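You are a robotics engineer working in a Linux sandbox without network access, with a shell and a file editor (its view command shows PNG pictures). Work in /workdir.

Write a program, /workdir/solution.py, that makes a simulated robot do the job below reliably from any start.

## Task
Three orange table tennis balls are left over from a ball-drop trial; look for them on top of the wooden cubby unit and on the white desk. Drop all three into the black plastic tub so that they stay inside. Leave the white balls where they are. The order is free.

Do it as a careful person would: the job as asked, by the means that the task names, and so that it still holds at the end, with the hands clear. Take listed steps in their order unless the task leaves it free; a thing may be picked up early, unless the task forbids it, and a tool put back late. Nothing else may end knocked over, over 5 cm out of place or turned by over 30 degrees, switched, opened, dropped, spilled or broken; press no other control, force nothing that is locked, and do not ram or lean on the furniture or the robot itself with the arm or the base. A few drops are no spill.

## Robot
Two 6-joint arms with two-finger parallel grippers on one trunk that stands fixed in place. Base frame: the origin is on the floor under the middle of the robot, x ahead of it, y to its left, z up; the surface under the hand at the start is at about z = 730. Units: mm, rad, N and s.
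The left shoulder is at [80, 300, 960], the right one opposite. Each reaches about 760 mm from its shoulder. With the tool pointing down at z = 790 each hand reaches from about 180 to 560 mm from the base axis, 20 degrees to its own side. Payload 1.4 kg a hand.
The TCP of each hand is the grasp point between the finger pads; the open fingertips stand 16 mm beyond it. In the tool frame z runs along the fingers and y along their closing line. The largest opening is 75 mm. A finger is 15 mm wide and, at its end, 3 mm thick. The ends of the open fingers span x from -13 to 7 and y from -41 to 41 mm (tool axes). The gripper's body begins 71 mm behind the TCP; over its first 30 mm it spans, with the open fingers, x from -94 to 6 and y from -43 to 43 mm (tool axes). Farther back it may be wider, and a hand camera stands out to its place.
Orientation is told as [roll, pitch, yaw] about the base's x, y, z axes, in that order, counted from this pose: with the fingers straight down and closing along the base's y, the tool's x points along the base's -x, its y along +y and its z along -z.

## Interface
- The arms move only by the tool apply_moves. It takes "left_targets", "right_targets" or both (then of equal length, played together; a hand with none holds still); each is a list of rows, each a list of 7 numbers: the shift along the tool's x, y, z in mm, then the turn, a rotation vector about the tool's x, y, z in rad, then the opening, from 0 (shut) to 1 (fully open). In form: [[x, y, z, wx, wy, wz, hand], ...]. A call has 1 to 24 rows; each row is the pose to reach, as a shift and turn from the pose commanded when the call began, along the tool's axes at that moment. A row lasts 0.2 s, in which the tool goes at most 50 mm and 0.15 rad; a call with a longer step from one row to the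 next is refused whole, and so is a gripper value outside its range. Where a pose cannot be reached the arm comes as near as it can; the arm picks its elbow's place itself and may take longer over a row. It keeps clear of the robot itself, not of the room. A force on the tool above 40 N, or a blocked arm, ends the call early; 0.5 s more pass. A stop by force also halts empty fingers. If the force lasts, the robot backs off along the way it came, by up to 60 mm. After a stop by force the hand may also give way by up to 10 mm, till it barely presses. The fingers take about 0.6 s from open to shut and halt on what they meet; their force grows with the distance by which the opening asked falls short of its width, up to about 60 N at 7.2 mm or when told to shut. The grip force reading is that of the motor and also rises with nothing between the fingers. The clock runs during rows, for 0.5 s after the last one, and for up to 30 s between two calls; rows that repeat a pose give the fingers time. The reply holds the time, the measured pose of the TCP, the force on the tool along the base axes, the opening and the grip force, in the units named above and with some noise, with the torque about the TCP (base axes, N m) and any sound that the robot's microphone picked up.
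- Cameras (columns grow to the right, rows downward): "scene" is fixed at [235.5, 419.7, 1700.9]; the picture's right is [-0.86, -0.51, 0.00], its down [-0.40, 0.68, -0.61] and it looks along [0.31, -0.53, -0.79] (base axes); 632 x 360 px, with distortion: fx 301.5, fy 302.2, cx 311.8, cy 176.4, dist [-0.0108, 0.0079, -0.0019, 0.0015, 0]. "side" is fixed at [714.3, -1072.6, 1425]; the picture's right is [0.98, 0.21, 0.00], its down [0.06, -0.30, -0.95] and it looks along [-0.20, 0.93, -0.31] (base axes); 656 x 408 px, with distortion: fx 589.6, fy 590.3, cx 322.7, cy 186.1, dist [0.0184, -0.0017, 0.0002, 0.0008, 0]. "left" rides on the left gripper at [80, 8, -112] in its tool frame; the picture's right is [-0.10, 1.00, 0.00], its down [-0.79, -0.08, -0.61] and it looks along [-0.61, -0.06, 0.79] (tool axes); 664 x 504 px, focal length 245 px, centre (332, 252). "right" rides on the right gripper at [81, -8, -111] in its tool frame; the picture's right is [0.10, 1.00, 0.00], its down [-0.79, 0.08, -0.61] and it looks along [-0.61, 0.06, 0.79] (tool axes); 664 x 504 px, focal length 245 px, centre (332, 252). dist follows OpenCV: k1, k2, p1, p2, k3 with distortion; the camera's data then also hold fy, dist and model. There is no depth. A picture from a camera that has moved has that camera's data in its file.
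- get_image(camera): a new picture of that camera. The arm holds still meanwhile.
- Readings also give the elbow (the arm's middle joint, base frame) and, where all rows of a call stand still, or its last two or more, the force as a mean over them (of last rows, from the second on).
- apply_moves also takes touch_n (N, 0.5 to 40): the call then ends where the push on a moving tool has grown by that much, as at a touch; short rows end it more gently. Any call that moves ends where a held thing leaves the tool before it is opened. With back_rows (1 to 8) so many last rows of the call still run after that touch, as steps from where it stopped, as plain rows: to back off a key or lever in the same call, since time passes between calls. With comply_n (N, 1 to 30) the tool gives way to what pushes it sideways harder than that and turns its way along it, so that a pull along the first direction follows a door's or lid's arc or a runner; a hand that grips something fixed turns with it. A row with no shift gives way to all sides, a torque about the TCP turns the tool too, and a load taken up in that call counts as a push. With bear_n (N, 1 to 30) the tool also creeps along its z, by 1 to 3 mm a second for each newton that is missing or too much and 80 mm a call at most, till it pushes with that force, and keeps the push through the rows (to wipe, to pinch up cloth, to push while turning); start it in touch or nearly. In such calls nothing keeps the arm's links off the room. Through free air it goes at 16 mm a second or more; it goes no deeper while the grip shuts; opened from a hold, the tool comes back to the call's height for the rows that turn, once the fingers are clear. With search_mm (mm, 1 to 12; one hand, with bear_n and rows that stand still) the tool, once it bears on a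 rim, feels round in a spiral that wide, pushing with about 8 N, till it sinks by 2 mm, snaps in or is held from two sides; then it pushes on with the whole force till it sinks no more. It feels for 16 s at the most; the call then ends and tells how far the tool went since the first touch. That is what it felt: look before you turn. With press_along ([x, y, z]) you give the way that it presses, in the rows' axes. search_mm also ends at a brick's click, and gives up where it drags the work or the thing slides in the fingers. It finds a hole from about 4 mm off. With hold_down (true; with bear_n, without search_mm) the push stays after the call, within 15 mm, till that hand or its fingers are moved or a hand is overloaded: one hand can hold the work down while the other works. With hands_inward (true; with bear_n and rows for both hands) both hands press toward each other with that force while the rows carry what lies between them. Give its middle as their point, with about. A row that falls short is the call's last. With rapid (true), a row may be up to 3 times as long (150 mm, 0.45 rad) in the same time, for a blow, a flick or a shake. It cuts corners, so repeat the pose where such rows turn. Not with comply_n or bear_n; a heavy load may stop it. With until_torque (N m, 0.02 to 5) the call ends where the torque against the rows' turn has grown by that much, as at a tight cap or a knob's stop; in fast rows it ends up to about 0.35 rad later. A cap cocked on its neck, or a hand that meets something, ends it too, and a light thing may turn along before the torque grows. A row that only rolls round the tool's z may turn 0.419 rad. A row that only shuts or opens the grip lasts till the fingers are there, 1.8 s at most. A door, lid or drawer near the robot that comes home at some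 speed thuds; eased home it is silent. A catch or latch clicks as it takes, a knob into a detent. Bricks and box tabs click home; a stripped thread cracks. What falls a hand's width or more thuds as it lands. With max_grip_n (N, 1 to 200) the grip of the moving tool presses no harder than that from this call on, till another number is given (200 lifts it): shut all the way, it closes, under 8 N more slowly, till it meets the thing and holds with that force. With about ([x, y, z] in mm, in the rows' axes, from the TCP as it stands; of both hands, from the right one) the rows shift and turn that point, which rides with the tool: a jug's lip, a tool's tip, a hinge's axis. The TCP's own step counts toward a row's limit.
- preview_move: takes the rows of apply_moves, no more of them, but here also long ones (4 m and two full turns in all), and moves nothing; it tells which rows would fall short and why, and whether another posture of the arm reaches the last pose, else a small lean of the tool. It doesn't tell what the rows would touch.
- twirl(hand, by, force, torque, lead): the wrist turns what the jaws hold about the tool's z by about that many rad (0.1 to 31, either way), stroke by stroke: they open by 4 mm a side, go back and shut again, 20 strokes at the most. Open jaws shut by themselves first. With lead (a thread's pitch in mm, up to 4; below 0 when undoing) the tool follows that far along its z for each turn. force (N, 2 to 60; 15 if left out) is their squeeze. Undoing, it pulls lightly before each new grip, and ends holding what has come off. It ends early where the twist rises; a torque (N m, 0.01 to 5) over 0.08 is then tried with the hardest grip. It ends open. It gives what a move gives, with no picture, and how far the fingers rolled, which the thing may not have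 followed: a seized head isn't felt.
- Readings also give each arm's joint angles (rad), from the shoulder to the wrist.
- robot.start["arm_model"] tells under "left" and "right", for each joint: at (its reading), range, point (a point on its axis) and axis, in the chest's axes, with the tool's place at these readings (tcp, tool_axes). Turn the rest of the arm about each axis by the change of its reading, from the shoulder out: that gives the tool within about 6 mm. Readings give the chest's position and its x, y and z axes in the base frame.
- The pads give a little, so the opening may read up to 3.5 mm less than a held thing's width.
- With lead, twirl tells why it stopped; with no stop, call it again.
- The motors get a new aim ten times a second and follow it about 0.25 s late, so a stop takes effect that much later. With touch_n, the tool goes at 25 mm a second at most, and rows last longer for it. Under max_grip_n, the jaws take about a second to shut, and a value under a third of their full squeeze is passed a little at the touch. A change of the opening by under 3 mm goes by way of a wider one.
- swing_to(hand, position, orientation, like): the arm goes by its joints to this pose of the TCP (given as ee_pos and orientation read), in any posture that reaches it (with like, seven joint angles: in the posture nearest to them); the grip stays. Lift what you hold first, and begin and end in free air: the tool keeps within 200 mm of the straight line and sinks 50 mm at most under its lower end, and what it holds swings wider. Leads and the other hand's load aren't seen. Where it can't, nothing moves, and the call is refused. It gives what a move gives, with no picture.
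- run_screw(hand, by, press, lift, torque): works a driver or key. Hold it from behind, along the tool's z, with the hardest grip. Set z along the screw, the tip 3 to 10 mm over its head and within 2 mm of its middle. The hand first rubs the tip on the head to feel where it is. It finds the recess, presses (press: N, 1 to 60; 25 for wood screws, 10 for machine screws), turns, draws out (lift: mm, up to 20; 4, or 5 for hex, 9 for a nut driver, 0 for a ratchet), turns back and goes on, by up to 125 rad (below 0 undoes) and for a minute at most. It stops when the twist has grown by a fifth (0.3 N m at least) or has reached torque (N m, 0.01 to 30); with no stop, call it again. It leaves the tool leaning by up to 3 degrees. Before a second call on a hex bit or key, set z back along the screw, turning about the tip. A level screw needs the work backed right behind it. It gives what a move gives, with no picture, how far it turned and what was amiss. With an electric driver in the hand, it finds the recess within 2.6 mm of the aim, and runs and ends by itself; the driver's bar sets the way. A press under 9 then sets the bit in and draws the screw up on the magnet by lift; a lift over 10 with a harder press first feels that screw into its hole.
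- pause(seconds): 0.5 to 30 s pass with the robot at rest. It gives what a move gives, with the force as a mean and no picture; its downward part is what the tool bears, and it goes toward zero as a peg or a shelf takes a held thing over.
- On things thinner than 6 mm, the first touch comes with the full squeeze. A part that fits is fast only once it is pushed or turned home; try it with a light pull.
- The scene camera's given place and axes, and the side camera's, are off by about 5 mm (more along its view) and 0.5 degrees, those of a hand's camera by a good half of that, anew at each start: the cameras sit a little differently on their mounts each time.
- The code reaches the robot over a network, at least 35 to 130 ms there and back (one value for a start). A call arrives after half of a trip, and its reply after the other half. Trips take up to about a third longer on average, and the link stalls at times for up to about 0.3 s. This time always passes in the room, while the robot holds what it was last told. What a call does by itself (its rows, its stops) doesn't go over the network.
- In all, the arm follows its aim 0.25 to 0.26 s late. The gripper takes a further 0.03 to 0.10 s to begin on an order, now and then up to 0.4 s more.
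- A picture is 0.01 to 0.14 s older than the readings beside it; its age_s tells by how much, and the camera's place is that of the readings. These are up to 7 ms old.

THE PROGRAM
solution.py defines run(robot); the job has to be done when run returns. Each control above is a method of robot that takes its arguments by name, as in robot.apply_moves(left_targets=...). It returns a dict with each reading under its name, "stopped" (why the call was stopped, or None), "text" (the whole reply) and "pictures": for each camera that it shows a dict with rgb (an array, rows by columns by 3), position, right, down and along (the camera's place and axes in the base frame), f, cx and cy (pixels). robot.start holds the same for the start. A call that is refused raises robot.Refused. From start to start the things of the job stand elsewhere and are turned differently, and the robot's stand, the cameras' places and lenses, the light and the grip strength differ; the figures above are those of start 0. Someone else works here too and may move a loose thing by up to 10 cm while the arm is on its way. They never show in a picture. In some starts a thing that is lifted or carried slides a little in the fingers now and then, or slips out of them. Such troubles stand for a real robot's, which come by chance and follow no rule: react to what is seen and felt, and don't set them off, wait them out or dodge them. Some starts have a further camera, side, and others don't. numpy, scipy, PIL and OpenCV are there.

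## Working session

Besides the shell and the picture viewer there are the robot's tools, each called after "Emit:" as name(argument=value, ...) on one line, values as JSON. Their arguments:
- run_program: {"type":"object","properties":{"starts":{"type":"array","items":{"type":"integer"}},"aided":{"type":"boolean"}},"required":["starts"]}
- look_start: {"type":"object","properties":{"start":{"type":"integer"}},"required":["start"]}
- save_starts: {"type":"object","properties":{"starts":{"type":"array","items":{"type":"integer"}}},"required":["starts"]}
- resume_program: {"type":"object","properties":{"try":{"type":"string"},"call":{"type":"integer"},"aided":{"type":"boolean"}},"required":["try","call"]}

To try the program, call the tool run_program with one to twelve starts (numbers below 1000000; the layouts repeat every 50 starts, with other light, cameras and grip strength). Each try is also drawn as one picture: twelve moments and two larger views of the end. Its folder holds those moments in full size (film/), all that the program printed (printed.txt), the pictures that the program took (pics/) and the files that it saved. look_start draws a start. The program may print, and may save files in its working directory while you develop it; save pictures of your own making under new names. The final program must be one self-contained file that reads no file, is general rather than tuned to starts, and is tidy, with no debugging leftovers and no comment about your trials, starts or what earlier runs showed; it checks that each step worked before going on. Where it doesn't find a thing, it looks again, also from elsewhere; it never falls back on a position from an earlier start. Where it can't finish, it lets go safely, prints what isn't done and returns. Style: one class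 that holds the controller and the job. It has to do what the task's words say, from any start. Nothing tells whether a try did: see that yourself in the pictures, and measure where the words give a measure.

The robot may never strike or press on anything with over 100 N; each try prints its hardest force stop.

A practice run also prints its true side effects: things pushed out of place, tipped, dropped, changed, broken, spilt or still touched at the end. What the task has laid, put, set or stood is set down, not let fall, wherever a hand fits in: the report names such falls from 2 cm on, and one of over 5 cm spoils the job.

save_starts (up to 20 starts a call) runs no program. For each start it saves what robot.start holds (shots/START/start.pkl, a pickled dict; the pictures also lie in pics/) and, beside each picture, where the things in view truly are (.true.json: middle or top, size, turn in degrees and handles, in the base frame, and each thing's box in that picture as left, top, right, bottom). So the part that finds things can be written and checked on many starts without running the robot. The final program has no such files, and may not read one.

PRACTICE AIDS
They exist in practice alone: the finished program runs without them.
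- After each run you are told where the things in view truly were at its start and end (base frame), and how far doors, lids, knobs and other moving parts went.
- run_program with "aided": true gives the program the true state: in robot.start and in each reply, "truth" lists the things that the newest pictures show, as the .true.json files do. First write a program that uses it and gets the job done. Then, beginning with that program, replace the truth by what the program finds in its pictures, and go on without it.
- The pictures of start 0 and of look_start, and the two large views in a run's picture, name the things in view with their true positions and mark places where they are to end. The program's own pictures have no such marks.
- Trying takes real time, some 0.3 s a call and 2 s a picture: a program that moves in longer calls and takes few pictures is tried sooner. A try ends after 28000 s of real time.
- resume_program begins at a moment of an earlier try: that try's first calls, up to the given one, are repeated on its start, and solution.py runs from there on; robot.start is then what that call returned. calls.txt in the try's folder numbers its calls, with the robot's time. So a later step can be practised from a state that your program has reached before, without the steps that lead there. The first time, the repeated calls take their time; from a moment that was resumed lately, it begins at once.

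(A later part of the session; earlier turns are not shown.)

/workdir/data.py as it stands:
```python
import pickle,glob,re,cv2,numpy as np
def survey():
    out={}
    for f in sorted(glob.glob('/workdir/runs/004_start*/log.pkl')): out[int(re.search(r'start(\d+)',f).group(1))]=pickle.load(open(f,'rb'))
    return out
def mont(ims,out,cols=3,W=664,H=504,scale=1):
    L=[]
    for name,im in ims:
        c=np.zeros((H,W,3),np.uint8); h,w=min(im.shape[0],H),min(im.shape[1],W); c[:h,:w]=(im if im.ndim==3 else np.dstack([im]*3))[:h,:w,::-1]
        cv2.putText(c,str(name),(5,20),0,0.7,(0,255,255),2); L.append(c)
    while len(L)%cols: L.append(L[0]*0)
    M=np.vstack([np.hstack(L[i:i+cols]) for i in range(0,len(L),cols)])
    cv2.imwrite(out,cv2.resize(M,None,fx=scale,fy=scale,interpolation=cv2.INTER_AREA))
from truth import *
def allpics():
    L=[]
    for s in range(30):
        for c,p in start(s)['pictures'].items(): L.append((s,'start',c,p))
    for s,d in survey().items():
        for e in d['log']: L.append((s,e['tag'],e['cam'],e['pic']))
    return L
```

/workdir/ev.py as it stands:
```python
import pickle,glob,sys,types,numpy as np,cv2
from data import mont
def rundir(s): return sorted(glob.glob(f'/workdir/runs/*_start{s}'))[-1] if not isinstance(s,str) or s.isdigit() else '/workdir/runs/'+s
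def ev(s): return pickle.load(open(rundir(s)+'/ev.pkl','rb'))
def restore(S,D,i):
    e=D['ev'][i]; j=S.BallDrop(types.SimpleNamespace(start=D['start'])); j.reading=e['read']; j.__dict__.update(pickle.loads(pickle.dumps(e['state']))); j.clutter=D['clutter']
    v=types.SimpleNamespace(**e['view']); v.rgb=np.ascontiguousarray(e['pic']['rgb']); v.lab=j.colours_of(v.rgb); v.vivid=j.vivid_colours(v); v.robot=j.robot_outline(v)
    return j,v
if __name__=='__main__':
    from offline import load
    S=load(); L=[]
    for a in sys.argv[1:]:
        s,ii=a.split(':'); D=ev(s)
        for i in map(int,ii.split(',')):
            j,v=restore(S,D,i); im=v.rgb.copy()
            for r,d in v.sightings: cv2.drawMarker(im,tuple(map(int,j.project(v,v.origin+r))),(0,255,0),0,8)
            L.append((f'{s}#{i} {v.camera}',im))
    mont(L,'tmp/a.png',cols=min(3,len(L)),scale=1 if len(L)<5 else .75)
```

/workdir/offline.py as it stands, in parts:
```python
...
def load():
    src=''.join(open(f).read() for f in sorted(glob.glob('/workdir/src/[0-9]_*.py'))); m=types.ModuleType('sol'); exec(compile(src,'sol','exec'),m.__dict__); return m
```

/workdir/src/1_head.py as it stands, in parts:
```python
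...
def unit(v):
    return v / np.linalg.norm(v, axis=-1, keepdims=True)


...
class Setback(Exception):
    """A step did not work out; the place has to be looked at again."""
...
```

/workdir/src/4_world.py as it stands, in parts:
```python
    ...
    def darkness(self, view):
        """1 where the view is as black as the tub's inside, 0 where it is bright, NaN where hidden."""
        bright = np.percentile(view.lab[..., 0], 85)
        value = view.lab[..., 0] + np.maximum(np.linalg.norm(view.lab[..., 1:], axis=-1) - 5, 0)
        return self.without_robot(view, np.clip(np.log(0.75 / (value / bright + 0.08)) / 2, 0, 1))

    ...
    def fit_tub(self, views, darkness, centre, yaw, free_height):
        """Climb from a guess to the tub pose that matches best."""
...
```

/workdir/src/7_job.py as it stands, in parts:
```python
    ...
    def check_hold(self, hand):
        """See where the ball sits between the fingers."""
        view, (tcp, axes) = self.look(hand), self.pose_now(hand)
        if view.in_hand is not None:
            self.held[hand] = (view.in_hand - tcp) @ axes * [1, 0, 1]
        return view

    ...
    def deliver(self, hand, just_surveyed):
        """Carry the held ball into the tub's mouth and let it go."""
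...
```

```bash
cd /workdir && cat src/6_move.py src/7_job.py; cat mk.sh lg.sh lgs.sh
```

```text
    # -------------------------------------------------------------------- motion

    def send(self, rows):
        """Play rows; a stop, or a ball gone from the fingers, is a setback."""
        targets = {hand + "_targets": np.asarray(part, float).tolist() for hand, part in rows.items()}
        try:
            self.reading = self.robot.apply_moves(**targets, max_grip_n=GRIP_FORCE)
        except self.robot.Refused as refusal:
            raise Setback(f"a move was refused: {refusal}") from refusal
        for hand in rows:
            if self.held[hand] is not None and abs(self.reading[hand + "_width"] - 2 * BALL_RADIUS + 2) > 8:
                self.held[hand] = None
                raise Setback(f"the {hand} hand holds no ball")
        if self.reading["stopped"]:
            raise Setback(f"a move was stopped: {self.reading['stopped']}")

    def take_up_play(self, hand, step):
        """What to add to a change of posture for the big joints that turn back in it."""
        turns, before = np.array([step[0], step[1], step[2] - step[1]]), self.sliding[hand]
        self.sliding[hand] = np.where(np.abs(turns) > 0.008, np.sign(turns), before)
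        return (self.sliding[hand] - before) @ JOINT_PLAY

    def rows_needed(self, hand, way, pace):
        """Rows for each step of a way, at up to pace mm a row.

        The links settle only slowly against the motors. They have the farther to go
        the straighter the elbow is and the more the wrist turns.
        """
        offset = 6 + 240 * np.linalg.norm(self.twist[hand][:2, 2])
        give = offset / (self.upper_arm * np.sin((way[:, 1] - way[:, 2]) / 2))
        wrist_turn = np.linalg.norm(np.diff(np.c_[way[:, 3] - way[:, 2], way[:, 4:]], axis=0), axis=1)
        settling = (np.abs(np.diff(give)) + give[1:] * wrist_turn) / SETTLING_PER_ROW
        return np.maximum(self.strides(hand, way) / pace, settling) + 1e-6

    def timing(self, goals, pace):
        """The rows that a move takes, and the share of its way that is done at any share of its time."""
        marks = np.linspace(0, 1, 41)
        needs = [self.rows_needed(hand, np.linspace(self.posture_now(hand), goal, len(marks)), pace)
                 for hand, goal in goals.items()]
        effort = np.append(0, np.max(needs, 0).cumsum())
        return int(1.3 * effort[-1]) + 1, lambda phase: np.interp(phase * effort[-1], effort, marks)

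    def move(self, goals, pace=12.0):
        """Take hands to postures along straight lines in joint space, in as many calls as it takes."""
        starts = {hand: self.posture_now(hand) for hand in goals}
        count, share_at = self.timing(goals, pace)
        for share in share_at(np.linspace(0, 1, count // MOST_ROWS + 2)[1:]):
            self.move_in_one_call({hand: starts[hand] + share * (goals[hand] - starts[hand]) for hand in goals}, pace)

    def move_in_one_call(self, goals, pace):
        count, share_at = self.timing(goals, pace)
        phase = np.append(np.linspace(0, 1, min(count, MOST_ROWS) + 1)[1:], 1.0)
        share = share_at(phase - 0.3 * np.sin(2 * np.pi * phase) / (2 * np.pi))[:, None]
        rows = {}
        for hand, goal in goals.items():
            (tcp, axes), start = self.pose_read(hand), self.posture_now(hand)
            arm = self.linkage(hand, start + share * (goal - start) + self.take_up_play(hand, goal - start))
            grip = 0.0 if self.held[hand] is not None else self.opening[hand] / FULL_OPENING
            rows[hand] = np.c_[(arm.tcp - tcp) @ axes, Rotation.from_matrix(axes.T @ arm.axes).as_rotvec(),
                               np.full(len(share), grip)]
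        self.send(rows)
        for hand, goal in goals.items():
            if np.linalg.norm(self.pose_now(hand)[0] - self.pose_at(hand, goal)[0]) > 35:
                raise Setback(f"the {hand} hand did not get where it was sent")

    def move_to(self, hand, tcp, axes):
        self.move({hand: self.solve(hand, tcp, axes)[0]})

    def move_by(self, hand, step):
        tcp, axes = self.pose_now(hand)
        self.move_to(hand, tcp + step, axes)

    def work_grip(self, hand, opening):
        """Open the fingers to this width, or with 0 shut them on a ball."""
        if opening:
            self.held[hand], self.opening[hand] = None, opening
        self.send({hand: [[0, 0, 0, 0, 0, 0, opening / FULL_OPENING]] * 3})

    def travel(self, hand, goal):
        route = self.plan_route(hand, goal)
        if route is None:
            raise Setback(f"the {hand} hand has no free way")
        for posture in route:
            self.move({hand: posture}, 30.0 if self.held[hand] is None else 24.0)

    def travel_to(self, hand, tcp, axes):
        """Travel to a pose. Far from where it was measured, the hand's shift is taken to be its usual one."""
        if np.linalg.norm(tcp - self.pose_now(hand)[0]) > 150:
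            self.usual_shift[hand] = (self.usual_shift[hand] + self.shift[hand]) / 2
            self.shift[hand] = self.usual_shift[hand].copy()
        self.travel(hand, self.solve(hand, tcp, axes)[0])

    def trim(self, hand, offset, target, tolerance):
        """Bring a point of the tool in line with a target by the wrist, whose joints stick least.

        Returns where the target then lies from that point, in the tool's axes.
        """
        def miss_at(tcp, axes):
            return ((target - tcp)[..., None, :] @ axes)[..., 0, :] - offset

        for _ in range(4):
            miss, posture = miss_at(*self.pose_now(hand)), self.posture_now(hand)
            if np.linalg.norm(miss[:2]) < tolerance:
                break
            trials = miss_at(*self.pose_at(hand, posture + 0.01 * np.eye(6)[3:5]))
            slope = (trials - miss_at(*self.pose_at(hand, posture)))[:, :2].T / 0.01
            posture[3:5] -= np.clip(np.linalg.solve(slope, miss[:2]), -0.03, 0.03)
            self.move({hand: posture})
        return miss_at(*self.pose_now(hand))

    # ------------------------------------------------------------ looking around

    def lookout(self, hand, distance, inward, height, tilt):
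        return self.polar(hand, distance, -SIDE[hand] * np.radians(inward), height, np.radians(tilt))

    def park(self, hand):
        self.travel(hand, self.lookout(hand, *LOOKOUTS[0][1]))

    def seen_in_tub(self, view, ray, distance):
        """Whether a sighting goes through the tub's mouth and ends below it."""
        to_rim = (self.tub.centre[2] - view.origin[2]) / min(ray[2], -1e-6)
        return 0 < to_rim < distance and self.beyond_rim(view.origin + to_rim * ray) < 0

    def begin(self):
        """Learn how the room lies, and draw both hands straight back from whatever is before them."""
        pictures = self.robot.start["pictures"]
        views = [self.make_view(camera, pictures[camera]) for camera in self.fixed_cameras]
        self.find_room_axes(views)
        self.desk_views = views + [self.make_view(hand, pictures[hand]) for hand in HANDS if hand in pictures]
        distance, _, height, tilt = DRAWN_BACK
        self.move({hand: self.polar(hand, distance, self.posture_now(hand)[0], height, np.radians(tilt))
                   for hand in HANDS}, 30.0)

    def survey(self, lookouts):
        """Look from a low and a high place with both hands, and find the balls and the tub anew."""
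        self.opening = {hand: FULL_OPENING for hand in HANDS}
        self.shift = {hand: np.zeros(3) for hand in HANDS}
        views = []
        for place in lookouts:
            if self.clutter is None:
                self.move({hand: self.lookout(hand, *place) for hand in HANDS}, 30.0)
            else:
                for hand in HANDS:
                    self.travel(hand, self.lookout(hand, *place))
            views += [self.look(hand) for hand in HANDS]
        low, high = views[:2], views[2:] + [self.look(camera) for camera in self.fixed_cameras]

        balls = [ball for ball in self.locate_balls(high + low) if len(ball.seen) > 1
                 or ball.seen[0][0].camera in HANDS and self.rests_level(ball.place)]
        self.align(high, [ball for ball in balls if ball.place[2] > DESK_Z + 250])
        self.balls = [ball.place for ball in balls]
        tub = self.find_tub(high)
        if tub is None:
            raise Setback("the tub is not seen")
        self.tub = tub
        self.balls = [ball.place for ball in balls if not any(
            self.seen_in_tub(view, ray, np.linalg.norm(ball.place - view.origin)) for view, ray in ball.seen)]
        on_top = [ball for ball in self.balls if ball[2] > DESK_Z + 150]
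        if self.cubby is None and on_top:
            self.cubby = self.find_cubby(high, np.array(on_top))
        if self.cubby is None:
            raise Setback("the cubby unit is not seen")
        if self.clutter is None:
            self.map_clutter(self.desk_views + low + high)
        self.dropped = min(self.dropped, max(BALL_COUNT - len(self.balls), 0))

    def rests_level(self, place):
        """Whether a ball at this place would lie on the desk or on the cubby unit."""
        levels = [DESK_Z] + ([self.cubby.middle[2]] if self.cubby else [])
        return any(abs(place[2] - BALL_RADIUS - level) < 30 for level in levels)

    def count_in_tub(self, hand):
        """Look into the tub and count the balls on its floor."""
        posture = self.plan_peek(hand)
        if posture is not None:
            self.opening[hand] = FULL_OPENING
            self.travel(hand, posture)
            view, count = self.look(hand), 0
            for ray, distance in view.sightings:
                if self.seen_in_tub(view, ray, distance):
                    to_floor = (self.tub.centre[2] - TUB_DEPTH + 24 - view.origin[2]) / ray[2]
                    mirrored = self.beyond_rim(view.origin + to_floor * ray) > -BALL_RADIUS
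                    count += not mirrored and 0.8 < distance / to_floor < 1.4
            self.counted = max(self.counted, count)
        self.park(hand)

    # ------------------------------------------------------------------- picking

    def best_grasp(self):
        """The easiest grasp by a hand that also reaches the tub; what failed before counts against it."""
        options = []
        for hand in HANDS if self.balls else ():
            release = self.plan_release(hand, np.array(GRIPS[1][0], float))
            for ball in self.balls if release else ():
                failed = sum(1 + (other == hand) for other, place in self.failures
                             if np.linalg.norm(place - ball) < 15)
                grasp = self.plan_grasp(hand, ball) if failed < 6 else None
                if grasp:
                    options.append((grasp.cost + 0.5 * release.cost + 0.5 * failed, grasp))
        return min(options, key=lambda option: option[0])[1] if options else None

    @staticmethod
    def grasp_pose(grasp, standoff):
        return grasp.ball - grasp.axes @ grasp.offset + standoff * grasp.back, grasp.axes

    def sight_ball(self, hand, ball, allowed):
        """Correct the hand's place by the ball as its camera sees it. False if the ball has moved."""
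        view = self.look(hand)
        others = [other for other in self.balls if other is not ball]
        places = [view.origin + distance * ray for ray, distance in view.sightings]
        misses = [ball - place for place in places if np.linalg.norm((ball - place) * [1, 1, 5]) < 150
                  and all(np.linalg.norm(place - other) > 25 for other in others)]
        if not misses:
            raise Setback("a ball is not where it was")
        miss = min(misses, key=np.linalg.norm)
        if np.linalg.norm(miss[:2]) > allowed:
            ball[:2] -= miss[:2]
            return False
        self.shift[hand] += miss
        return True

    def get_ready(self, grasp):
        """Go to where the approach begins and see the ball from there; plan anew as often as needed."""
        hand, ball = grasp.hand, grasp.ball
        for _ in range(4):
            self.opening[hand] = grasp.opening
            self.travel_to(hand, *self.grasp_pose(grasp, STANDOFF))
            if self.sight_ball(hand, ball, 18):
                posture, spare = self.solve(hand, *self.grasp_pose(grasp, 0))
                if spare > 0 and self.risk(hand, posture, grasp.opening, target=ball) < grasp.risk + 0.2:
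                    return grasp
            grasp = self.plan_grasp(hand, ball)
            if grasp is None:
                break
        raise Setback(f"the {hand} hand finds no way to a ball")

    def close_in(self, grasp):
        """Bring the open fingers round the ball by sight. False if the ball has moved meanwhile."""
        hand, ball = grasp.hand, grasp.ball

        def still_there(allowed):
            return not self.sees_ball(hand, *self.pose_now(hand), ball) or self.sight_ball(hand, ball, allowed)

        for standoff, allowed in ((0.65 * STANDOFF, 10), (0.35 * STANDOFF, 8), (2, 6)):
            tcp, axes = self.grasp_pose(grasp, standoff)
            self.move_to(hand, tcp + 2 * UP, axes)
            if not still_there(allowed):
                return False
        miss = self.trim(hand, grasp.offset, ball, 1.2)
        for _ in range(3):
            if miss[2] < 3 - 0.15 * grasp.offset[2]:
                break
            self.move_by(hand, miss[2] * self.pose_now(hand)[1][:, 2])
            miss = self.trim(hand, grasp.offset, ball, 1.2)
        if np.abs(miss[:2]).max() > 5 or grasp.offset[2] + miss[2] > 13:
            raise Setback(f"the {hand} hand does not get round a ball")
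        return still_there(6)

    def pick(self, grasp):
        """Take a ball, lift it and see that it is held."""
        hand, ball = grasp.hand, grasp.ball
        self.failures.append((hand, ball.copy()))
        for _ in range(3):
            grasp = self.get_ready(grasp)
            try:
                if self.close_in(grasp):
                    self.balls = [other for other in self.balls if other is not ball]
                    self.held[hand], self.last_grasp = grasp.offset, grasp
                    self.work_grip(hand, 0)
            finally:
                self.back_off(grasp)
            if self.held[hand] is not None:
                self.check_hold(hand)
                self.failures.pop()
                return
            grasp = self.plan_grasp(hand, ball)
            if grasp is None:
                break
        raise Setback(f"the {hand} hand could not take a ball")

    def back_off(self, grasp):
        """Leave a ball's place the way the hand came; empty fingers open first."""
        hand = grasp.hand
        if self.held[hand] is None and self.reading[hand + "_width"] < grasp.opening - 5:
            self.work_grip(hand, grasp.opening)
        left = (self.grasp_pose(grasp, STANDOFF)[0] - self.pose_now(hand)[0]) @ grasp.back
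        self.move_by(hand, 4 * UP + np.clip(left, 0, STANDOFF) * grasp.back)

    def check_hold(self, hand):
        """See where the ball sits between the fingers."""
        view, (tcp, axes) = self.look(hand), self.pose_now(hand)
        if view.in_hand is not None:
            self.held[hand] = (view.in_hand - tcp) @ axes * [1, 0, 1]
        return view

    def put_back(self, hand):
        """Set a ball that can't be delivered down where it was taken from."""
        grasp = self.last_grasp
        grasp.offset = self.held[hand]
        self.travel_to(hand, *self.grasp_pose(grasp, STANDOFF))
        for standoff in (0.4 * STANDOFF, 0):
            self.move_to(hand, *self.grasp_pose(grasp, standoff))
        self.work_grip(hand, grasp.opening)
        self.back_off(grasp)

    # ---------------------------------------------------------------- delivering

    def sight_tub(self, hand, view, just_surveyed):
        """Correct the hand's place by the tub's mouth as its camera sees it.

        A camera that is too low to see into the tub has to go by a fresh survey.
        """
        fit = self.fit_tub([view], [self.darkness(view)], self.tub.centre, self.tub.yaw, True)
        miss = self.tub.centre - fit.centre
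        if fit.score > 0.15 and np.linalg.norm(miss) < (40 if just_surveyed else 18):
            self.shift[hand] += miss
        elif not just_surveyed or view.origin[2] > self.tub.centre[2] + 40:
            raise Setback("the tub is not seen where it was")

    def deliver(self, hand, just_surveyed):
        """Carry the held ball into the tub's mouth and let it go."""
        release = self.plan_release(hand, self.held[hand])
        if release is None:
            self.put_back(hand)
            raise Setback(f"the {hand} hand does not reach the tub")
        self.travel_to(hand, release.tcp + STANDOFF * release.back, release.axes)
        self.sight_tub(hand, self.check_hold(hand), just_surveyed)
        try:
            for standoff in (0.4 * STANDOFF, 0):
                self.move_to(hand, release.tcp + standoff * release.back, release.axes)
            self.trim(hand, np.zeros(3), release.tcp, 5)
            tcp, axes = self.pose_now(hand)
            ball = tcp + axes @ self.held[hand]
            if self.beyond_rim(ball) > -TUB_WALL - BALL_RADIUS or ball[2] > self.tub.centre[2] + 50:
                raise Setback("the ball is not over the tub's mouth")
            self.work_grip(hand, RELEASE_OPENING)
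            self.dropped += 1
        finally:
            self.move_by(hand, STANDOFF * release.back)
        self.count_in_tub(hand)

    # ----------------------------------------------------------------------- job

    def work(self):
        """Pick and deliver till all balls are in; after each setback look at the whole place again."""
        surveys, in_vain, outdated = 0, 0, True
        for _ in range(MOST_STEPS):
            just_surveyed, outdated = outdated, False
            try:
                if just_surveyed:
                    surveys += 1
                    self.survey(LOOKOUTS[in_vain % len(LOOKOUTS)])
                holder = next((hand for hand in HANDS if self.held[hand] is not None), None)
                grasp = None if holder else self.best_grasp()
                if holder:
                    self.deliver(holder, just_surveyed)
                elif grasp:
                    self.pick(grasp)
                elif just_surveyed and not self.balls and self.dropped >= BALL_COUNT:
                    return
                elif just_surveyed:
                    self.count_in_tub("right")
                    raise Setback("no ball is in sight and in reach")
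                else:
                    outdated = True
                if self.counted >= BALL_COUNT:
                    return
                in_vain = 0
            except Setback as setback:
                print(f"Looking again: {setback}.")
                outdated, in_vain = True, in_vain + 1
                if in_vain > 5:
                    return

    def finish(self):
        """Leave the hands empty and clear, and tell what is not done."""
        for hand in HANDS if self.clutter is not None else ():
            try:
                if self.held[hand] is not None:
                    self.put_back(hand)
                self.park(hand)
            except Setback as setback:
                print(f"Not done: the {hand} hand is not drawn back ({setback}).")
        missing = BALL_COUNT - max(self.dropped, self.counted)
        if missing > 0:
            print(f"Not done: {missing} of the {BALL_COUNT} orange balls did not get into the tub.")
        else:
            print(f"All {BALL_COUNT} orange balls are dropped into the tub; {self.counted} are seen lying in it.")

    def run(self):
        try:
            self.begin()
        except Setback as setback:
            print(f"Going on from where the hands are: {setback}.")
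        self.work()
        self.finish()


def run(robot):
    BallDrop(robot).run()
#!/bin/sh
cd /workdir; cat src/[0-9]_*.py > solution.py; [ "$1" = dev ] && cat devhook.py >> solution.py; python -c "import ast;ast.parse(open('solution.py').read())"; wc -l solution.py
#!/bin/sh
# compact log of the last run of a start
d=$(ls -d /workdir/runs/*_start$1 | tail -1); echo "== $d"; grep -vE "${2:-look#| move |work_grip . 56|heard: thud$}" $d/dev.txt | sed 's/array//g; s/  */ /g' | cut -c1-${3:-190}
#!/bin/sh
# very compact log
for s in "$@"; do ./lg.sh $s 'look#| move |work_grip|heard: thud$|trim|get_ready' 150 | awk '/sight_ball True/{if(!f){print; f=1}; next} {f=0; print}' | sed 's/twist.*//; s/ back\[[^]]*\]//; s/truth-model/tm/'; done
```

```bash
cd /workdir && cat t20.py devhook.py; ls runs | tail -20
```

```text
from ev import *; from offline import load; import re
np.set_printoptions(precision=0,suppress=True)
S=load(); L=[]; A=[]
runs=[r.split('/')[-1] for r in sorted(glob.glob('runs/0*_start*')) if glob.glob(r+'/ev.pkl') and r.split('/')[-1]>=sys.argv[1]]
for run in runs:
    D=ev(run); T=open('runs/'+run+'/dev.txt').read(); o=''
    for m in list(re.finditer(r'look#(\d+) \w+ \d+\n.*check_hold.*\n.*sight_tub',T))[:4]:
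        j,v=restore(S,D,int(m[1])); dk=[j.darkness(v)]; ray=S.unit(j.tub.centre-v.origin); row=[]; im=v.rgb.copy()
        if v.origin[2]<j.tub.centre[2]+20: continue
        for free,col in ((True,(255,0,0)),(False,(0,255,0)),(None,(0,128,255))):
            f=j.tub if free is None else j.fit_tub([v],dk,j.tub.centre,j.tub.yaw,free); ms=j.tub.centre-f.centre; row.append(ms-ray*(ms@ray))
            P=f.centre+np.array([[1,1,0],[1,-1,0],[-1,-1,0],[-1,1,0]])*[93.5,59.5,0]@S.turn('z',f.yaw).T
            cv2.polylines(im,[j.project(v,P).astype(np.int32)],True,col,1)
            if free: big=np.linalg.norm(ms)
        A.append(np.linalg.norm(row[:2],axis=1))
        if big>13: print(run,m[1],v.camera[0],row[:2]); L.append((run[-7:]+'#'+m[1],im[:330,100:560].copy()))
A=np.array(A); print(len(A),A.mean(0),A.max(0))
mont(L[:6],'tmp/a.png',cols=3,scale=1)


# ---- development logging (not part of the final program)
import functools as _ft, pickle as _pk, time as _tm, traceback as _tb
_LOG = open("dev.txt", "w"); _EV = []; _TRUTH = [None]
np.set_printoptions(precision=1, suppress=True, linewidth=200)
def _p(*a): print(*a, file=_LOG, flush=True)
def _wrap(name, show):
    f = getattr(BallDrop, name)
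    @_ft.wraps(f)
    def g(self, *a, **k):
        try: r = f(self, *a, **k)
        except Setback as e:
            if not getattr(e, "told", 0): e.told = 1; _p(f"{self.reading['clock']:6.1f} !! SETBACK in {name}: {e}")
            raise
        t = show(self, r, *a, **k)
        if t: _p(f"{self.reading['clock']:6.1f} {name} {t}")
        return r
    setattr(BallDrop, name, g)
def _d(q): return np.degrees(q).round().astype(int)
def _tb_():
    return [np.array(t["centre"], float) for t in (_TRUTH[0] or []) if t["name"] == "table tennis ball"]
def _mv(s, r, goals, pace=12):
    o = ""
    for h, q in goals.items():
        a = s.linkage(h, q); p, R = s.pose_read(h)
        o += f"{h[0]} {a.tcp.round()} q{_d(q)} err{p-a.tcp} {np.degrees(Rotation.from_matrix(R@a.axes.T).as_rotvec())} F{np.array(s.reading[h+'_force']).round()} w{s.reading[h+'_width']} "
    return o
_wrap("move", _mv); _wrap("move_in_one_call", lambda *a: "")
_wrap("send", lambda s, r, rows: " ".join(l for l in s.reading["text"].split("\n") if any(w in l for w in ("reach", "sound", "heard", "thud", "short")))[:200])
_wrap("work_grip", lambda s, r, h, o, *a: f"{h[0]} {o} -> w{s.reading[h+'_width']} f{s.reading[h+'_finger_force']}")
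_wrap("survey", lambda s, r, l: f"balls {[b.round() for b in s.balls]} tub {s.tub.centre} {np.degrees(s.tub.yaw):.0f} {s.tub.score:.2f} twist {[np.degrees(Rotation.from_matrix(s.twist[h]).as_rotvec()) for h in HANDS]}")
_wrap("best_grasp", lambda s, g, *a: "None" if g is None else f"{g.hand} {g.ball} q{_d(s.solve(g.hand,g.ball-g.axes@g.offset,g.axes)[0])} off{g.offset} back{g.back} cost{g.cost:.2f}")
_wrap("sight_tub", lambda s, r, h, *a: f"shift{s.shift[h]}")
_wrap("trim", lambda s, r, *a: f"{r}")
_wrap("get_ready", lambda s, g, *a: f"q{_d(s.solve(g.hand,*s.grasp_pose(g,0))[0])} spare{s.solve(g.hand,*s.grasp_pose(g,0))[1]:.0f} off{g.offset} cost{g.cost:.2f} risk{g.risk:.2f} mount{s.mount_choices[s.mount_votes[g.hand].argmax()]}")
for _n in ("pick","deliver","close_in","travel"): _wrap(_n, lambda *a, **k: "")
_wrap("sight_ball", lambda s, r, h, b, al: f"{r} shift{s.shift[h]} intool{(b-s.pose_now(h)[0])@s.pose_now(h)[1]} truth-model{min([t-b for t in _tb_()] or [np.zeros(3)],key=np.linalg.norm)}")
_wrap("check_hold", lambda s, v, h: f"held {None if v.in_hand is None else (v.in_hand-s.pose_now(h)[0])@s.pose_now(h)[1]}")
_wrap("count_in_tub", lambda s, r, *a: f"= {s.counted}")
_look = BallDrop.look
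def _look2(self, camera):
    r = self.robot.get_image(camera=camera); _TRUTH[0] = r.get("truth")
    v = self.make_view(camera, r["pictures"][camera])
    _EV.append(dict(cam=camera, pic=r["pictures"][camera], truth=r.get("truth"), view={k: x for k, x in v.__dict__.items() if k not in ("rgb", "lab", "vivid", "robot")},
                    read={k: x for k, x in self.reading.items() if k not in ("pictures", "text", "truth")},
                    state=_pk.loads(_pk.dumps({k: getattr(self, k) for k in ("twist", "shift", "balls", "tub", "cubby", "held", "opening", "room_axes")}))))
    _p(f"       look#{len(_EV)-1} {camera} {len(v.sightings)}")
    return v
BallDrop.look = _look2
def run(robot):
    j = BallDrop(robot)
    try: j.run()
    except Exception: _p(_tb.format_exc()); print(_tb.format_exc()[-400:])
    _pk.dump(dict(ev=_EV, start=robot.start, clutter=j.clutter), open("ev.pkl", "wb"))
004_start8
004_start9
005_start2
006_start2
007_start2
008_start0
008_start17
009_start0
010_start0
011_start0
012_start1
012_start23
012_start28
012_start3
013_start0
013_start28
013_start4
013_start5
013_start6
013_start7
```

```bash
cd /workdir && cat > t21.py <<'EOF'
from ev import *; from offline import load; import re
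np.set_printoptions(precision=0,suppress=True)
S=load()
runs=[r.split('/')[-1] for r in sorted(glob.glob('runs/0*_start*')) if glob.glob(r+'/ev.pkl') and r.split('/')[-1]>=sys.argv[1]]
for run in runs:
    D=ev(run); T=open('runs/'+run+'/dev.txt').read(); o=''
    for m in list(re.finditer(r'look#(\d+) \w+ \d+\n.*check_hold.*\n.*sight_tub',T))[:4]:
        j,v=restore(S,D,int(m[1])); dk=[j.darkness(v)]; ray=S.unit(j.tub.centre-v.origin); row=[]
        for free in (True,False):
            f=j.fit_tub([v],dk,j.tub.centre,j.tub.yaw,free); ms=j.tub.centre-f.centre; row.append(f"al{ms@ray:4.0f} perp{np.linalg.norm(ms-ray*(ms@ray)):3.0f} sc{f.score:.2f} dy{np.degrees(f.yaw-j.tub.yaw):3.0f}")
        print(run,m[1],v.camera[0],f"h{v.origin[2]-j.tub.centre[2]:.0f} d{np.linalg.norm(j.tub.centre-v.origin):.0f}",' | '.join(row))
EOF
OMP_NUM_THREADS=1 python t21.py 012
```

```text
012_start1 12 r h88 d217 al   1 perp  1 sc0.51 dy  2 | al   1 perp  1 sc0.51 dy  2
012_start1 26 r h78 d185 al   6 perp  2 sc0.49 dy  0 | al   7 perp  3 sc0.46 dy  0
012_start1 34 l h31 d195 al  -3 perp  1 sc0.49 dy  0 | al  -3 perp  1 sc0.49 dy  0
012_start23 12 r h85 d209 al   0 perp  3 sc0.55 dy  0 | al   2 perp  4 sc0.53 dy  0
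012_start23 20 l h44 d195 al  -1 perp  4 sc0.43 dy  0 | al  -7 perp  6 sc0.36 dy  0
012_start23 25 r h86 d241 al   2 perp  9 sc0.37 dy  1 | al   2 perp  9 sc0.37 dy  1
012_start28 12 l h10 d213 al   0 perp  0 sc0.00 dy  0 | al   0 perp  0 sc0.00 dy  0
012_start28 19 l h12 d212 al -38 perp 19 sc0.10 dy -7 | al   0 perp  0 sc0.00 dy  0
012_start28 27 l h6 d209 al   0 perp  0 sc0.00 dy  0 | al   0 perp  0 sc0.00 dy  0
012_start28 34 l h7 d211 al   0 perp  0 sc0.00 dy  0 | al   0 perp  0 sc0.00 dy  0
012_start3 12 r h49 d165 al   6 perp  4 sc0.49 dy  1 | al   1 perp  7 sc0.48 dy  1
012_start3 20 l h72 d228 al  -4 perp  3 sc0.67 dy  1 | al   1 perp  3 sc0.63 dy  1
012_start3 25 r h55 d170 al   1 perp  9 sc0.55 dy  0 | al   4 perp  9 sc0.46 dy  0
013_start0 12 r h82 d224 al   3 perp  3 sc0.45 dy  1 | al  -2 perp  3 sc0.42 dy -1
013_start0 20 l h23 d192 al  -8 perp  2 sc0.37 dy  0 | al  -8 perp  2 sc0.37 dy  0
013_start0 24 r h90 d230 al  -8 perp  8 sc0.36 dy -2 | al  -1 perp  7 sc0.34 dy -1
013_start28 12 l h33 d202 al   3 perp 12 sc0.33 dy  9 | al -51 perp 13 sc0.22 dy  4
013_start28 20 l h29 d201 al  -4 perp  8 sc0.37 dy -3 | al -29 perp 13 sc0.31 dy  3
013_start28 28 l h31 d205 al -28 perp 13 sc0.34 dy -1 | al -28 perp 13 sc0.34 dy -1
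013_start28 35 l h34 d191 al   5 perp 13 sc0.43 dy  0 | al -40 perp 28 sc0.24 dy  0
013_start4 12 r h100 d219 al   5 perp  2 sc0.41 dy  0 | al   2 perp  3 sc0.40 dy  0
013_start4 20 l h69 d209 al   7 perp  6 sc0.48 dy  2 | al  -6 perp 10 sc0.33 dy -7
013_start4 28 r h97 d210 al  -1 perp  6 sc0.49 dy  0 | al   4 perp  4 sc0.44 dy  0
013_start5 12 r h93 d183 al   6 perp  7 sc0.44 dy  1 | al  -2 perp  2 sc0.34 dy -2
013_start5 20 r h89 d223 al -33 perp 20 sc0.38 dy -1 | al   6 perp  5 sc0.31 dy  4
013_start5 27 r h94 d224 al  -2 perp  6 sc0.38 dy  0 | al  -4 perp  5 sc0.38 dy  0
013_start5 35 l h63 d202 al   3 perp  2 sc0.49 dy  0 | al   3 perp  2 sc0.49 dy  0
013_start6 12 r h104 d223 al  -7 perp  6 sc0.37 dy  0 | al  -1 perp  2 sc0.37 dy  0
013_start6 20 r h99 d212 al -11 perp  8 sc0.39 dy  0 | al   2 perp  2 sc0.39 dy  2
013_start6 28 l h73 d207 al  -2 perp  6 sc0.50 dy  2 | al  -2 perp  6 sc0.50 dy  2
013_start7 12 r h100 d222 al   2 perp  1 sc0.44 dy -1 | al   0 perp  1 sc0.43 dy -1
013_start7 20 r h98 d221 al -51 perp 31 sc0.38 dy  0 | al   5 perp  4 sc0.45 dy -1
013_start7 27 r h105 d221 al   8 perp  3 sc0.45 dy  1 | al   2 perp  1 sc0.47 dy  1
013_start7 35 l h76 d204 al   6 perp  3 sc0.51 dy  0 | al   1 perp  4 sc0.47 dy  1
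```

```bash
cd /workdir && python - <<'EOF'
import re
p='src/7_job.py'; s=open(p).read()
old=s[s.index("        fit = self.fit_tub([view], [self.darkness(view)]"):s.index("    def deliver(")]
new='''        darkness, ray = [self.darkness(view)], unit(self.tub.centre - view.origin)
        fits = [self.fit_tub([view], darkness, self.tub.centre, self.tub.yaw, free) for free in (False, True)]
        misses = [self.tub.centre - fit.centre for fit in fits if fit.score > 0.15]
        miss = min(misses, key=np.linalg.norm, default=np.full(3, 1000.0))
        sideways = miss - (miss @ ray) * ray  # one view tells the distance poorly
        if np.linalg.norm((miss + sideways) / 2) < (40 if just_surveyed else 20):
            self.shift[hand] += sideways
        elif not just_surveyed or view.origin[2] > self.tub.centre[2] + 40:
            raise Setback("the tub is not seen where it was")

'''
s=s.replace(old,new); open(p,'w').write(s)
EOF
./mk.sh dev
```

```text
1349 solution.py
```

Emit:
run_program(starts=[8,9,10,11,12,13], aided=true)

```text
start 8: the program ran to its end; ended at 190 s after 92 calls; force stops 0; side effects: none; picture: runs/014_start8/film.png
truly, at the start (base frame, mm): table tennis ball middle [528.0, 70.0, 1046.0], turned 70.0 degrees; plastic tub middle [588.0, -33.0, 956.0], turned -90.0 degrees; table tennis ball middle [545.0, 150.0, 1046.0], turned 84.0 degrees; table tennis ball middle [374.0, 54.0, 750.0], turned -91.0 degrees; washer middle [348.0, 322.0, 746.0], turned 141.0 degrees; washer middle [320.0, 330.0, 740.0], turned 161.0 degrees; nut middle [333.0, 320.0, 738.0], turned 100.0 degrees; bolt middle [329.0, 342.0, 742.0], turned -175.0 degrees; nut middle [348.0, 329.0, 742.0], turned -39.0 degrees; washer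 middle [319.0, 363.0, 746.0], turned -58.0 degrees; nut middle [338.0, 355.0, 743.0], turned -45.0 degrees; sponge middle [470.0, -305.0, 746.0]; wing nut middle [323.0, 362.0, 741.0], turned -140.0 degrees; washer middle [290.0, 349.0, 735.0], turned -8.0 degrees; mug middle [300.0, -280.0, 777.0], turned -50.0 degrees; steel dish middle [335.0, 350.0, 740.0], turned -90.0 degrees
truly, at the end (base frame, mm): table tennis ball middle [631.0, -31.0, 912.0], turned -140.0 degrees; plastic tub middle [588.0, -33.0, 956.0], turned -90.0 degrees; table tennis ball middle [555.0, -35.0, 912.0], turned 67.0 degrees; table tennis ball middle [520.0, -4.0, 912.0], turned -121.0 degrees; ball tube cap middle [530.0, -190.0, 868.0], turned -90.0 degrees
truly, parts that move: glue gun power button slides from 0 (shut) to 2 (open) mm: -0 at the start, -0 to -0 on the way, -0 at the end; glue gun trigger slides from 0 (shut) to 7 (open) mm: -0 at the start, -0 to -0 on the way, -0 at the end
All 3 orange balls are dropped into the tub; 3 are seen lying in it.

start 9: the program ran to its end; ended at 172 s after 86 calls; force stops 0; side effects: none; picture: runs/014_start9/film.png
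truly, at the start (base frame, mm): table tennis ball middle [544.0, 56.0, 1046.0], turned 24.0 degrees; plastic tub middle [588.0, -83.0, 956.0], turned -90.0 degrees; table tennis ball middle [527.0, 145.0, 1046.0], turned 48.0 degrees; table tennis ball middle [297.0, -99.0, 750.0], turned 102.0 degrees; washer middle [319.0, 313.0, 746.0], turned -58.0 degrees; wing nut middle [323.0, 312.0, 741.0], turned -140.0 degrees; bolt middle [329.0, 292.0, 742.0], turned -175.0 degrees; nut middle [338.0, 305.0, 743.0], turned -45.0 degrees; ball tube cap middle [530.0, -240.0, 868.0], turned -90.0 degrees; washer middle [320.0, 280.0, 740.0], turned 161.0 degrees; washer middle [348.0, 272.0, 746.0], turned 141.0 degrees; nut middle [348.0, 279.0, 742.0], turned -39.0 degrees; washer middle [290.0, 299.0, 735.0], turned -8.0 degrees; nut middle [344.0, 317.0, 738.0], turned 175.0 degrees; steel dish middle [335.0, 300.0, 740.0], turned -90.0 degrees; nut middle [333.0, 270.0, 738.0], turned 100.0 degrees
truly, at the end (base frame, mm): table tennis ball middle [535.0, -55.0, 912.0], turned 30.0 degrees; plastic tub middle [588.0, -83.0, 956.0], turned -90.0 degrees; table tennis ball middle [655.0, -117.0, 912.0], turned -11.0 degrees; table tennis ball middle [654.0, -50.0, 912.0], turned -121.0 degrees; ball tube cap middle [530.0, -240.0, 868.0], turned -90.0 degrees; dusting brush middle [545.0, 35.0, 846.0], turned -90.0 degrees
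truly, parts that move: glue gun trigger slides from 0 (shut) to 7 (open) mm: -0 at the start, -0 to -0 on the way, -0 at the end; glue gun power button slides from 0 (shut) to 2 (open) mm: -0 at the start, -0 to -0 on the way, -0 at the end
All 3 orange balls are dropped into the tub; 3 are seen lying in it.

start 10: the program ran to its end; ended at 192 s after 91 calls; force stops 0; side effects: none; picture: runs/014_start10/film.png
truly, at the start (base frame, mm): table tennis ball middle [620.0, 74.0, 1046.0], turned 161.0 degrees; plastic tub middle [638.0, -33.0, 956.0], turned -90.0 degrees; table tennis ball middle [626.0, 186.0, 1046.0], turned -71.0 degrees; table tennis ball middle [290.0, -75.0, 750.0], turned -47.0 degrees; mug middle [350.0, -280.0, 777.0], turned -50.0 degrees; washer middle [398.0, 322.0, 746.0], turned 141.0 degrees; nut middle [398.0, 329.0, 742.0], turned -39.0 degrees; nut middle [383.0, 320.0, 738.0], turned 100.0 degrees; bolt middle [379.0, 342.0, 742.0], turned -175.0 degrees; washer middle [370.0, 330.0, 740.0], turned 161.0 degrees; nut middle [388.0, 355.0, 743.0], turned -45.0 degrees; washer middle [369.0, 363.0, 746.0], turned -58.0 degrees; nut middle [419.0, 353.0, 738.0], turned 80.0 degrees; steel dish middle [385.0, 350.0, 740.0], turned -90.0 degrees; wing nut middle [373.0, 362.0, 741.0], turned -140.0 degrees; nut middle [394.0, 367.0, 738.0], turned 175.0 degrees
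truly, at the end (base frame, mm): table tennis ball middle [570.0, -34.0, 912.0], turned -131.0 degrees; plastic tub middle [638.0, -33.0, 956.0], turned -90.0 degrees; table tennis ball middle [601.0, -6.0, 912.0], turned -178.0 degrees; table tennis ball middle [654.0, -41.0, 912.0], turned -6.0 degrees; ball tube cap middle [580.0, -190.0, 868.0], turned -90.0 degrees
truly, parts that move: glue gun power button slides from 0 (shut) to 2 (open) mm: -0 at the start, -0 to -0 on the way, -0 at the end; glue gun trigger slides from 0 (shut) to 7 (open) mm: -0 at the start, -0 to -0 on the way, -0 at the end
All 3 orange balls are dropped into the tub; 3 are seen lying in it.

start 11: the program ran to its end; ended at 187 s after 94 calls; force stops 0; side effects: none; picture: runs/014_start11/film.png
truly, at the start (base frame, mm): table tennis ball middle [620.0, 82.0, 1046.0], turned -167.0 degrees; plastic tub middle [588.0, -83.0, 956.0], turned -90.0 degrees; table tennis ball middle [557.0, 97.0, 1046.0], turned -161.0 degrees; table tennis ball middle [432.0, -188.0, 750.0], turned -92.0 degrees; washer middle [319.0, 313.0, 746.0], turned -58.0 degrees; bolt middle [329.0, 292.0, 742.0], turned -175.0 degrees; wing nut middle [323.0, 312.0, 741.0], turned -140.0 degrees; nut middle [338.0, 305.0, 743.0], turned -45.0 degrees; washer middle [320.0, 280.0, 740.0], turned 161.0 degrees; washer middle [348.0, 272.0, 746.0], turned 141.0 degrees; ball tube cap middle [530.0, -240.0, 868.0], turned -90.0 degrees; washer middle [290.0, 299.0, 735.0], turned -8.0 degrees; nut middle [348.0, 279.0, 742.0], turned -39.0 degrees; nut middle [333.0, 270.0, 738.0], turned 100.0 degrees; nut middle [344.0, 317.0, 738.0], turned 175.0 degrees; steel dish middle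 [335.0, 300.0, 740.0], turned -90.0 degrees
truly, at the end (base frame, mm): table tennis ball middle [555.0, -87.0, 912.0], turned 173.0 degrees; plastic tub middle [588.0, -83.0, 956.0], turned -90.0 degrees; table tennis ball middle [521.0, -117.0, 912.0], turned 87.0 degrees; table tennis ball middle [537.0, -49.0, 912.0], turned 139.0 degrees; ball tube cap middle [530.0, -240.0, 868.0], turned -90.0 degrees; dusting brush middle [545.0, 35.0, 846.0], turned -90.0 degrees
truly, parts that move: glue gun trigger slides from 0 (shut) to 7 (open) mm: -0 at the start, -0 to -0 on the way, -0 at the end; glue gun power button slides from 0 (shut) to 2 (open) mm: -0 at the start, -0 to -0 on the way, -0 at the end
All 3 orange balls are dropped into the tub; 3 are seen lying in it.

start 12: the program ran to its end; ended at 175 s after 91 calls; force stops 0; side effects: none; picture: runs/014_start12/film.png
truly, at the start (base frame, mm): table tennis ball middle [520.0, 41.0, 1046.0], turned 178.0 degrees; plastic tub middle [588.0, -83.0, 956.0], turned -90.0 degrees; table tennis ball middle [636.0, 91.0, 1046.0], turned 87.0 degrees; table tennis ball middle [430.0, -225.0, 750.0], turned -161.0 degrees; washer middle [319.0, 313.0, 746.0], turned -58.0 degrees; ball tube cap middle [530.0, -240.0, 868.0], turned -90.0 degrees; bolt middle [329.0, 292.0, 742.0], turned -175.0 degrees; wing nut middle [323.0, 312.0, 741.0], turned -140.0 degrees; nut middle [338.0, 305.0, 743.0], turned -45.0 degrees; washer middle [320.0, 280.0, 740.0], turned 161.0 degrees; washer middle [348.0, 272.0, 746.0], turned 141.0 degrees; washer middle [290.0, 299.0, 735.0], turned -8.0 degrees; nut middle [348.0, 279.0, 742.0], turned -39.0 degrees; nut middle [333.0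, 270.0, 738.0], turned 100.0 degrees; nut middle [344.0, 317.0, 738.0], turned 175.0 degrees; steel dish middle [335.0, 300.0, 740.0], turned -90.0 degrees
truly, at the end (base frame, mm): table tennis ball middle [652.0, -109.0, 912.0], turned -59.0 degrees; plastic tub middle [588.0, -83.0, 956.0], turned -90.0 degrees; table tennis ball middle [591.0, -56.0, 912.0], turned 126.0 degrees; table tennis ball middle [563.0, -92.0, 912.0], turned -64.0 degrees; ball tube cap middle [530.0, -240.0, 868.0], turned -90.0 degrees; dusting brush middle [545.0, 35.0, 846.0], turned -90.0 degrees
truly, parts that move: glue gun trigger slides from 0 (shut) to 7 (open) mm: -0 at the start, -0 to -0 on the way, -0 at the end; glue gun power button slides from 0 (shut) to 2 (open) mm: -0 at the start, -0 to -0 on the way, -0 at the end
All 3 orange balls are dropped into the tub; 3 are seen lying in it.

start 13: the program ran to its end; ended at 192 s after 90 calls; force stops 0; side effects: none; picture: runs/014_start13/film.png
truly, at the start (base frame, mm): table tennis ball middle [601.0, 72.0, 1046.0], turned 171.0 degrees; plastic tub middle [638.0, -133.0, 956.0], turned -90.0 degrees; table tennis ball middle [666.0, 115.0, 1046.0], turned -125.0 degrees; table tennis ball middle [453.0, -194.0, 750.0], turned 105.0 degrees; mug middle [350.0, -380.0, 777.0], turned -50.0 degrees; washer middle [369.0, 263.0, 746.0], turned -58.0 degrees; nut middle [385.0, 296.0, 738.0], turned -122.0 degrees; nut middle [388.0, 255.0, 743.0], turned -45.0 degrees; wing nut middle [373.0, 262.0, 741.0], turned -140.0 degrees; nut middle [394.0, 267.0, 738.0], turned 175.0 degrees; bolt middle [379.0, 242.0, 742.0], turned -175.0 degrees; nut middle [419.0, 253.0, 738.0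], turned 80.0 degrees; washer middle [398.0, 222.0, 746.0], turned 141.0 degrees; steel dish middle [385.0, 250.0, 740.0], turned -90.0 degrees; nut middle [398.0, 229.0, 742.0], turned -39.0 degrees; washer middle [370.0, 230.0, 740.0], turned 161.0 degrees
truly, at the end (base frame, mm): table tennis ball middle [676.0, -104.0, 912.0], turned -11.0 degrees; plastic tub middle [638.0, -133.0, 956.0], turned -90.0 degrees; table tennis ball middle [622.0, -142.0, 912.0], turned 93.0 degrees; table tennis ball middle [700.0, -136.0, 912.0], turned 106.0 degrees
truly, parts that move: glue gun trigger slides from 0 (shut) to 7 (open) mm: -0 at the start, -0 to -0 on the way, -0 at the end; glue gun power button slides from 0 (shut) to 2 (open) mm: -0 at the start, -0 to -0 on the way, -0 at the end
All 3 orange balls are dropped into the tub; 3 are seen lying in it.
```

```bash
cd /workdir && ./lgs.sh 8 9 10 11 12 13 | grep -E "==|SETBACK|False|check_hold|sight_tub|count_in|heard|short" | cut -c1-110
```

```text
== /workdir/runs/014_start8
 44.6 check_hold held [-1.9 -0.4 -0.9]
 56.7 check_hold held [-2.2 -0.3 -0.2]
 56.7 sight_tub shift[-3.2 -3.3 5.5]
 81.0 count_in_tub = 1
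 104.9 check_hold held [-0.5 0.1 2.2]
 110.4 check_hold held [ 0.4 -0.1 1.3]
 110.4 sight_tub shift[ 1.4 -3.8 -8.1]
 132.7 count_in_tub = 2
 154.5 check_hold held [ 2.5 -0.4 1.1]
 161.2 check_hold held [ 2.3 -0.1 1.3]
 161.2 sight_tub shift[-3. -0.4 4.8]
 187.7 count_in_tub = 3
== /workdir/runs/014_start9
 44.1 check_hold held [0.3 0. 3.4]
 53.8 check_hold held [1.5 0.1 2.2]
 53.8 sight_tub shift[ 0.1 0.5 -1.2]
 74.2 count_in_tub = 1
 96.5 check_hold held [0.6 0.2 2.4]
 102.2 check_hold held [2.1 0.5 1.1]
 102.2 sight_tub shift[ 2.9 -0.8 -2.9]
 122.4 count_in_tub = 2
 144.6 check_hold held [0.6 0.1 4. ]
 149.4 check_hold held [ 2.2 -0.3 2.8]
 149.4 sight_tub shift[ 3.4 1.5 -4.2]
 169.5 count_in_tub = 3
== /workdir/runs/014_start10
 41.3 check_hold held [-2.5 0.2 1.7]
 57.2 check_hold held [-1.5 0.1 3. ]
 57.2 sight_tub shift[ 2.3 -4.8 0. ]
 87.1 count_in_tub = 1
 110.0 check_hold held [ 2.2 -0.4 2.7]
 114.2 check_hold held [ 2.6 -0.9 2.6]
 114.2 sight_tub shift[ 0. 9.1 -3.6]
 137.0 count_in_tub = 2
 164.1 check_hold held [-1.2 -0.4 2.1]
 169.3 check_hold held [-1.2 -0.7 2.4]
 169.3 sight_tub shift[ 0.8 9.2 -3.1]
 190.3 count_in_tub = 3
== /workdir/runs/014_start11
 45.4 check_hold held [-1.4 0.3 1.3]
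 50.0 check_hold held [-0.3 0.1 0.1]
 50.0 sight_tub shift[-5.1 4.6 6.2]
 71.7 count_in_tub = 1
 103.5 check_hold held [2.8 0.5 2.3]
 113.9 check_hold held [ 4.4 -0. 1. ]
 113.9 sight_tub shift[-4.6 3. 8.7]
 135.8 count_in_tub = 2
 159.1 check_hold held [-1.6 -0.3 0.8]
 163.7 check_hold held [-1.5 0. 0.4]
 163.7 sight_tub shift[ 3.2 5.6 -2.3]
 185.1 count_in_tub = 3
== /workdir/runs/014_start12
 41.5 check_hold held [-3.3 -0.4 -1.1]
 45.7 check_hold held [-3.2 -0.6 -0.7]
 45.7 sight_tub shift[ 2.4 1.4 -3.1]
 62.8 count_in_tub = 1
 89.6 check_hold held [-4.3 -0.1 -2.8]
 94.9 check_hold held [-5. -0.8 -3.2]
 94.9 sight_tub shift[-1.7 -0.5 1.8]
 116.0 count_in_tub = 2
 146.1 check_hold held [1.6 0.8 6.4]
 155.4 check_hold held [3.1 0.1 5.3]
 155.4 sight_tub shift[ 1.7 -1.9 -2.1]
 173.4 count_in_tub = 3
== /workdir/runs/014_start13
 42.0 check_hold held [-4.8 0.2 3.8]
 46.6 check_hold held [-2.2 -0.2 1.2]
 46.6 sight_tub shift[-5.6 4.4 -2.5]
 65.3 count_in_tub = 1
 90.8 check_hold held [-2.1 0. 4.8]
 96.2 check_hold held [-2. 0.4 4.5]
 96.2 sight_tub shift[-11.6 -10.1 9.1]
 127.9 count_in_tub = 1
 158.0 check_hold held [-0.3 -0. 2.1]
 168.8 check_hold held [ 0.6 -0.2 2.2]
 168.8 sight_tub shift[-5.4 5. -0.6]
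 190.0 count_in_tub = 3
```

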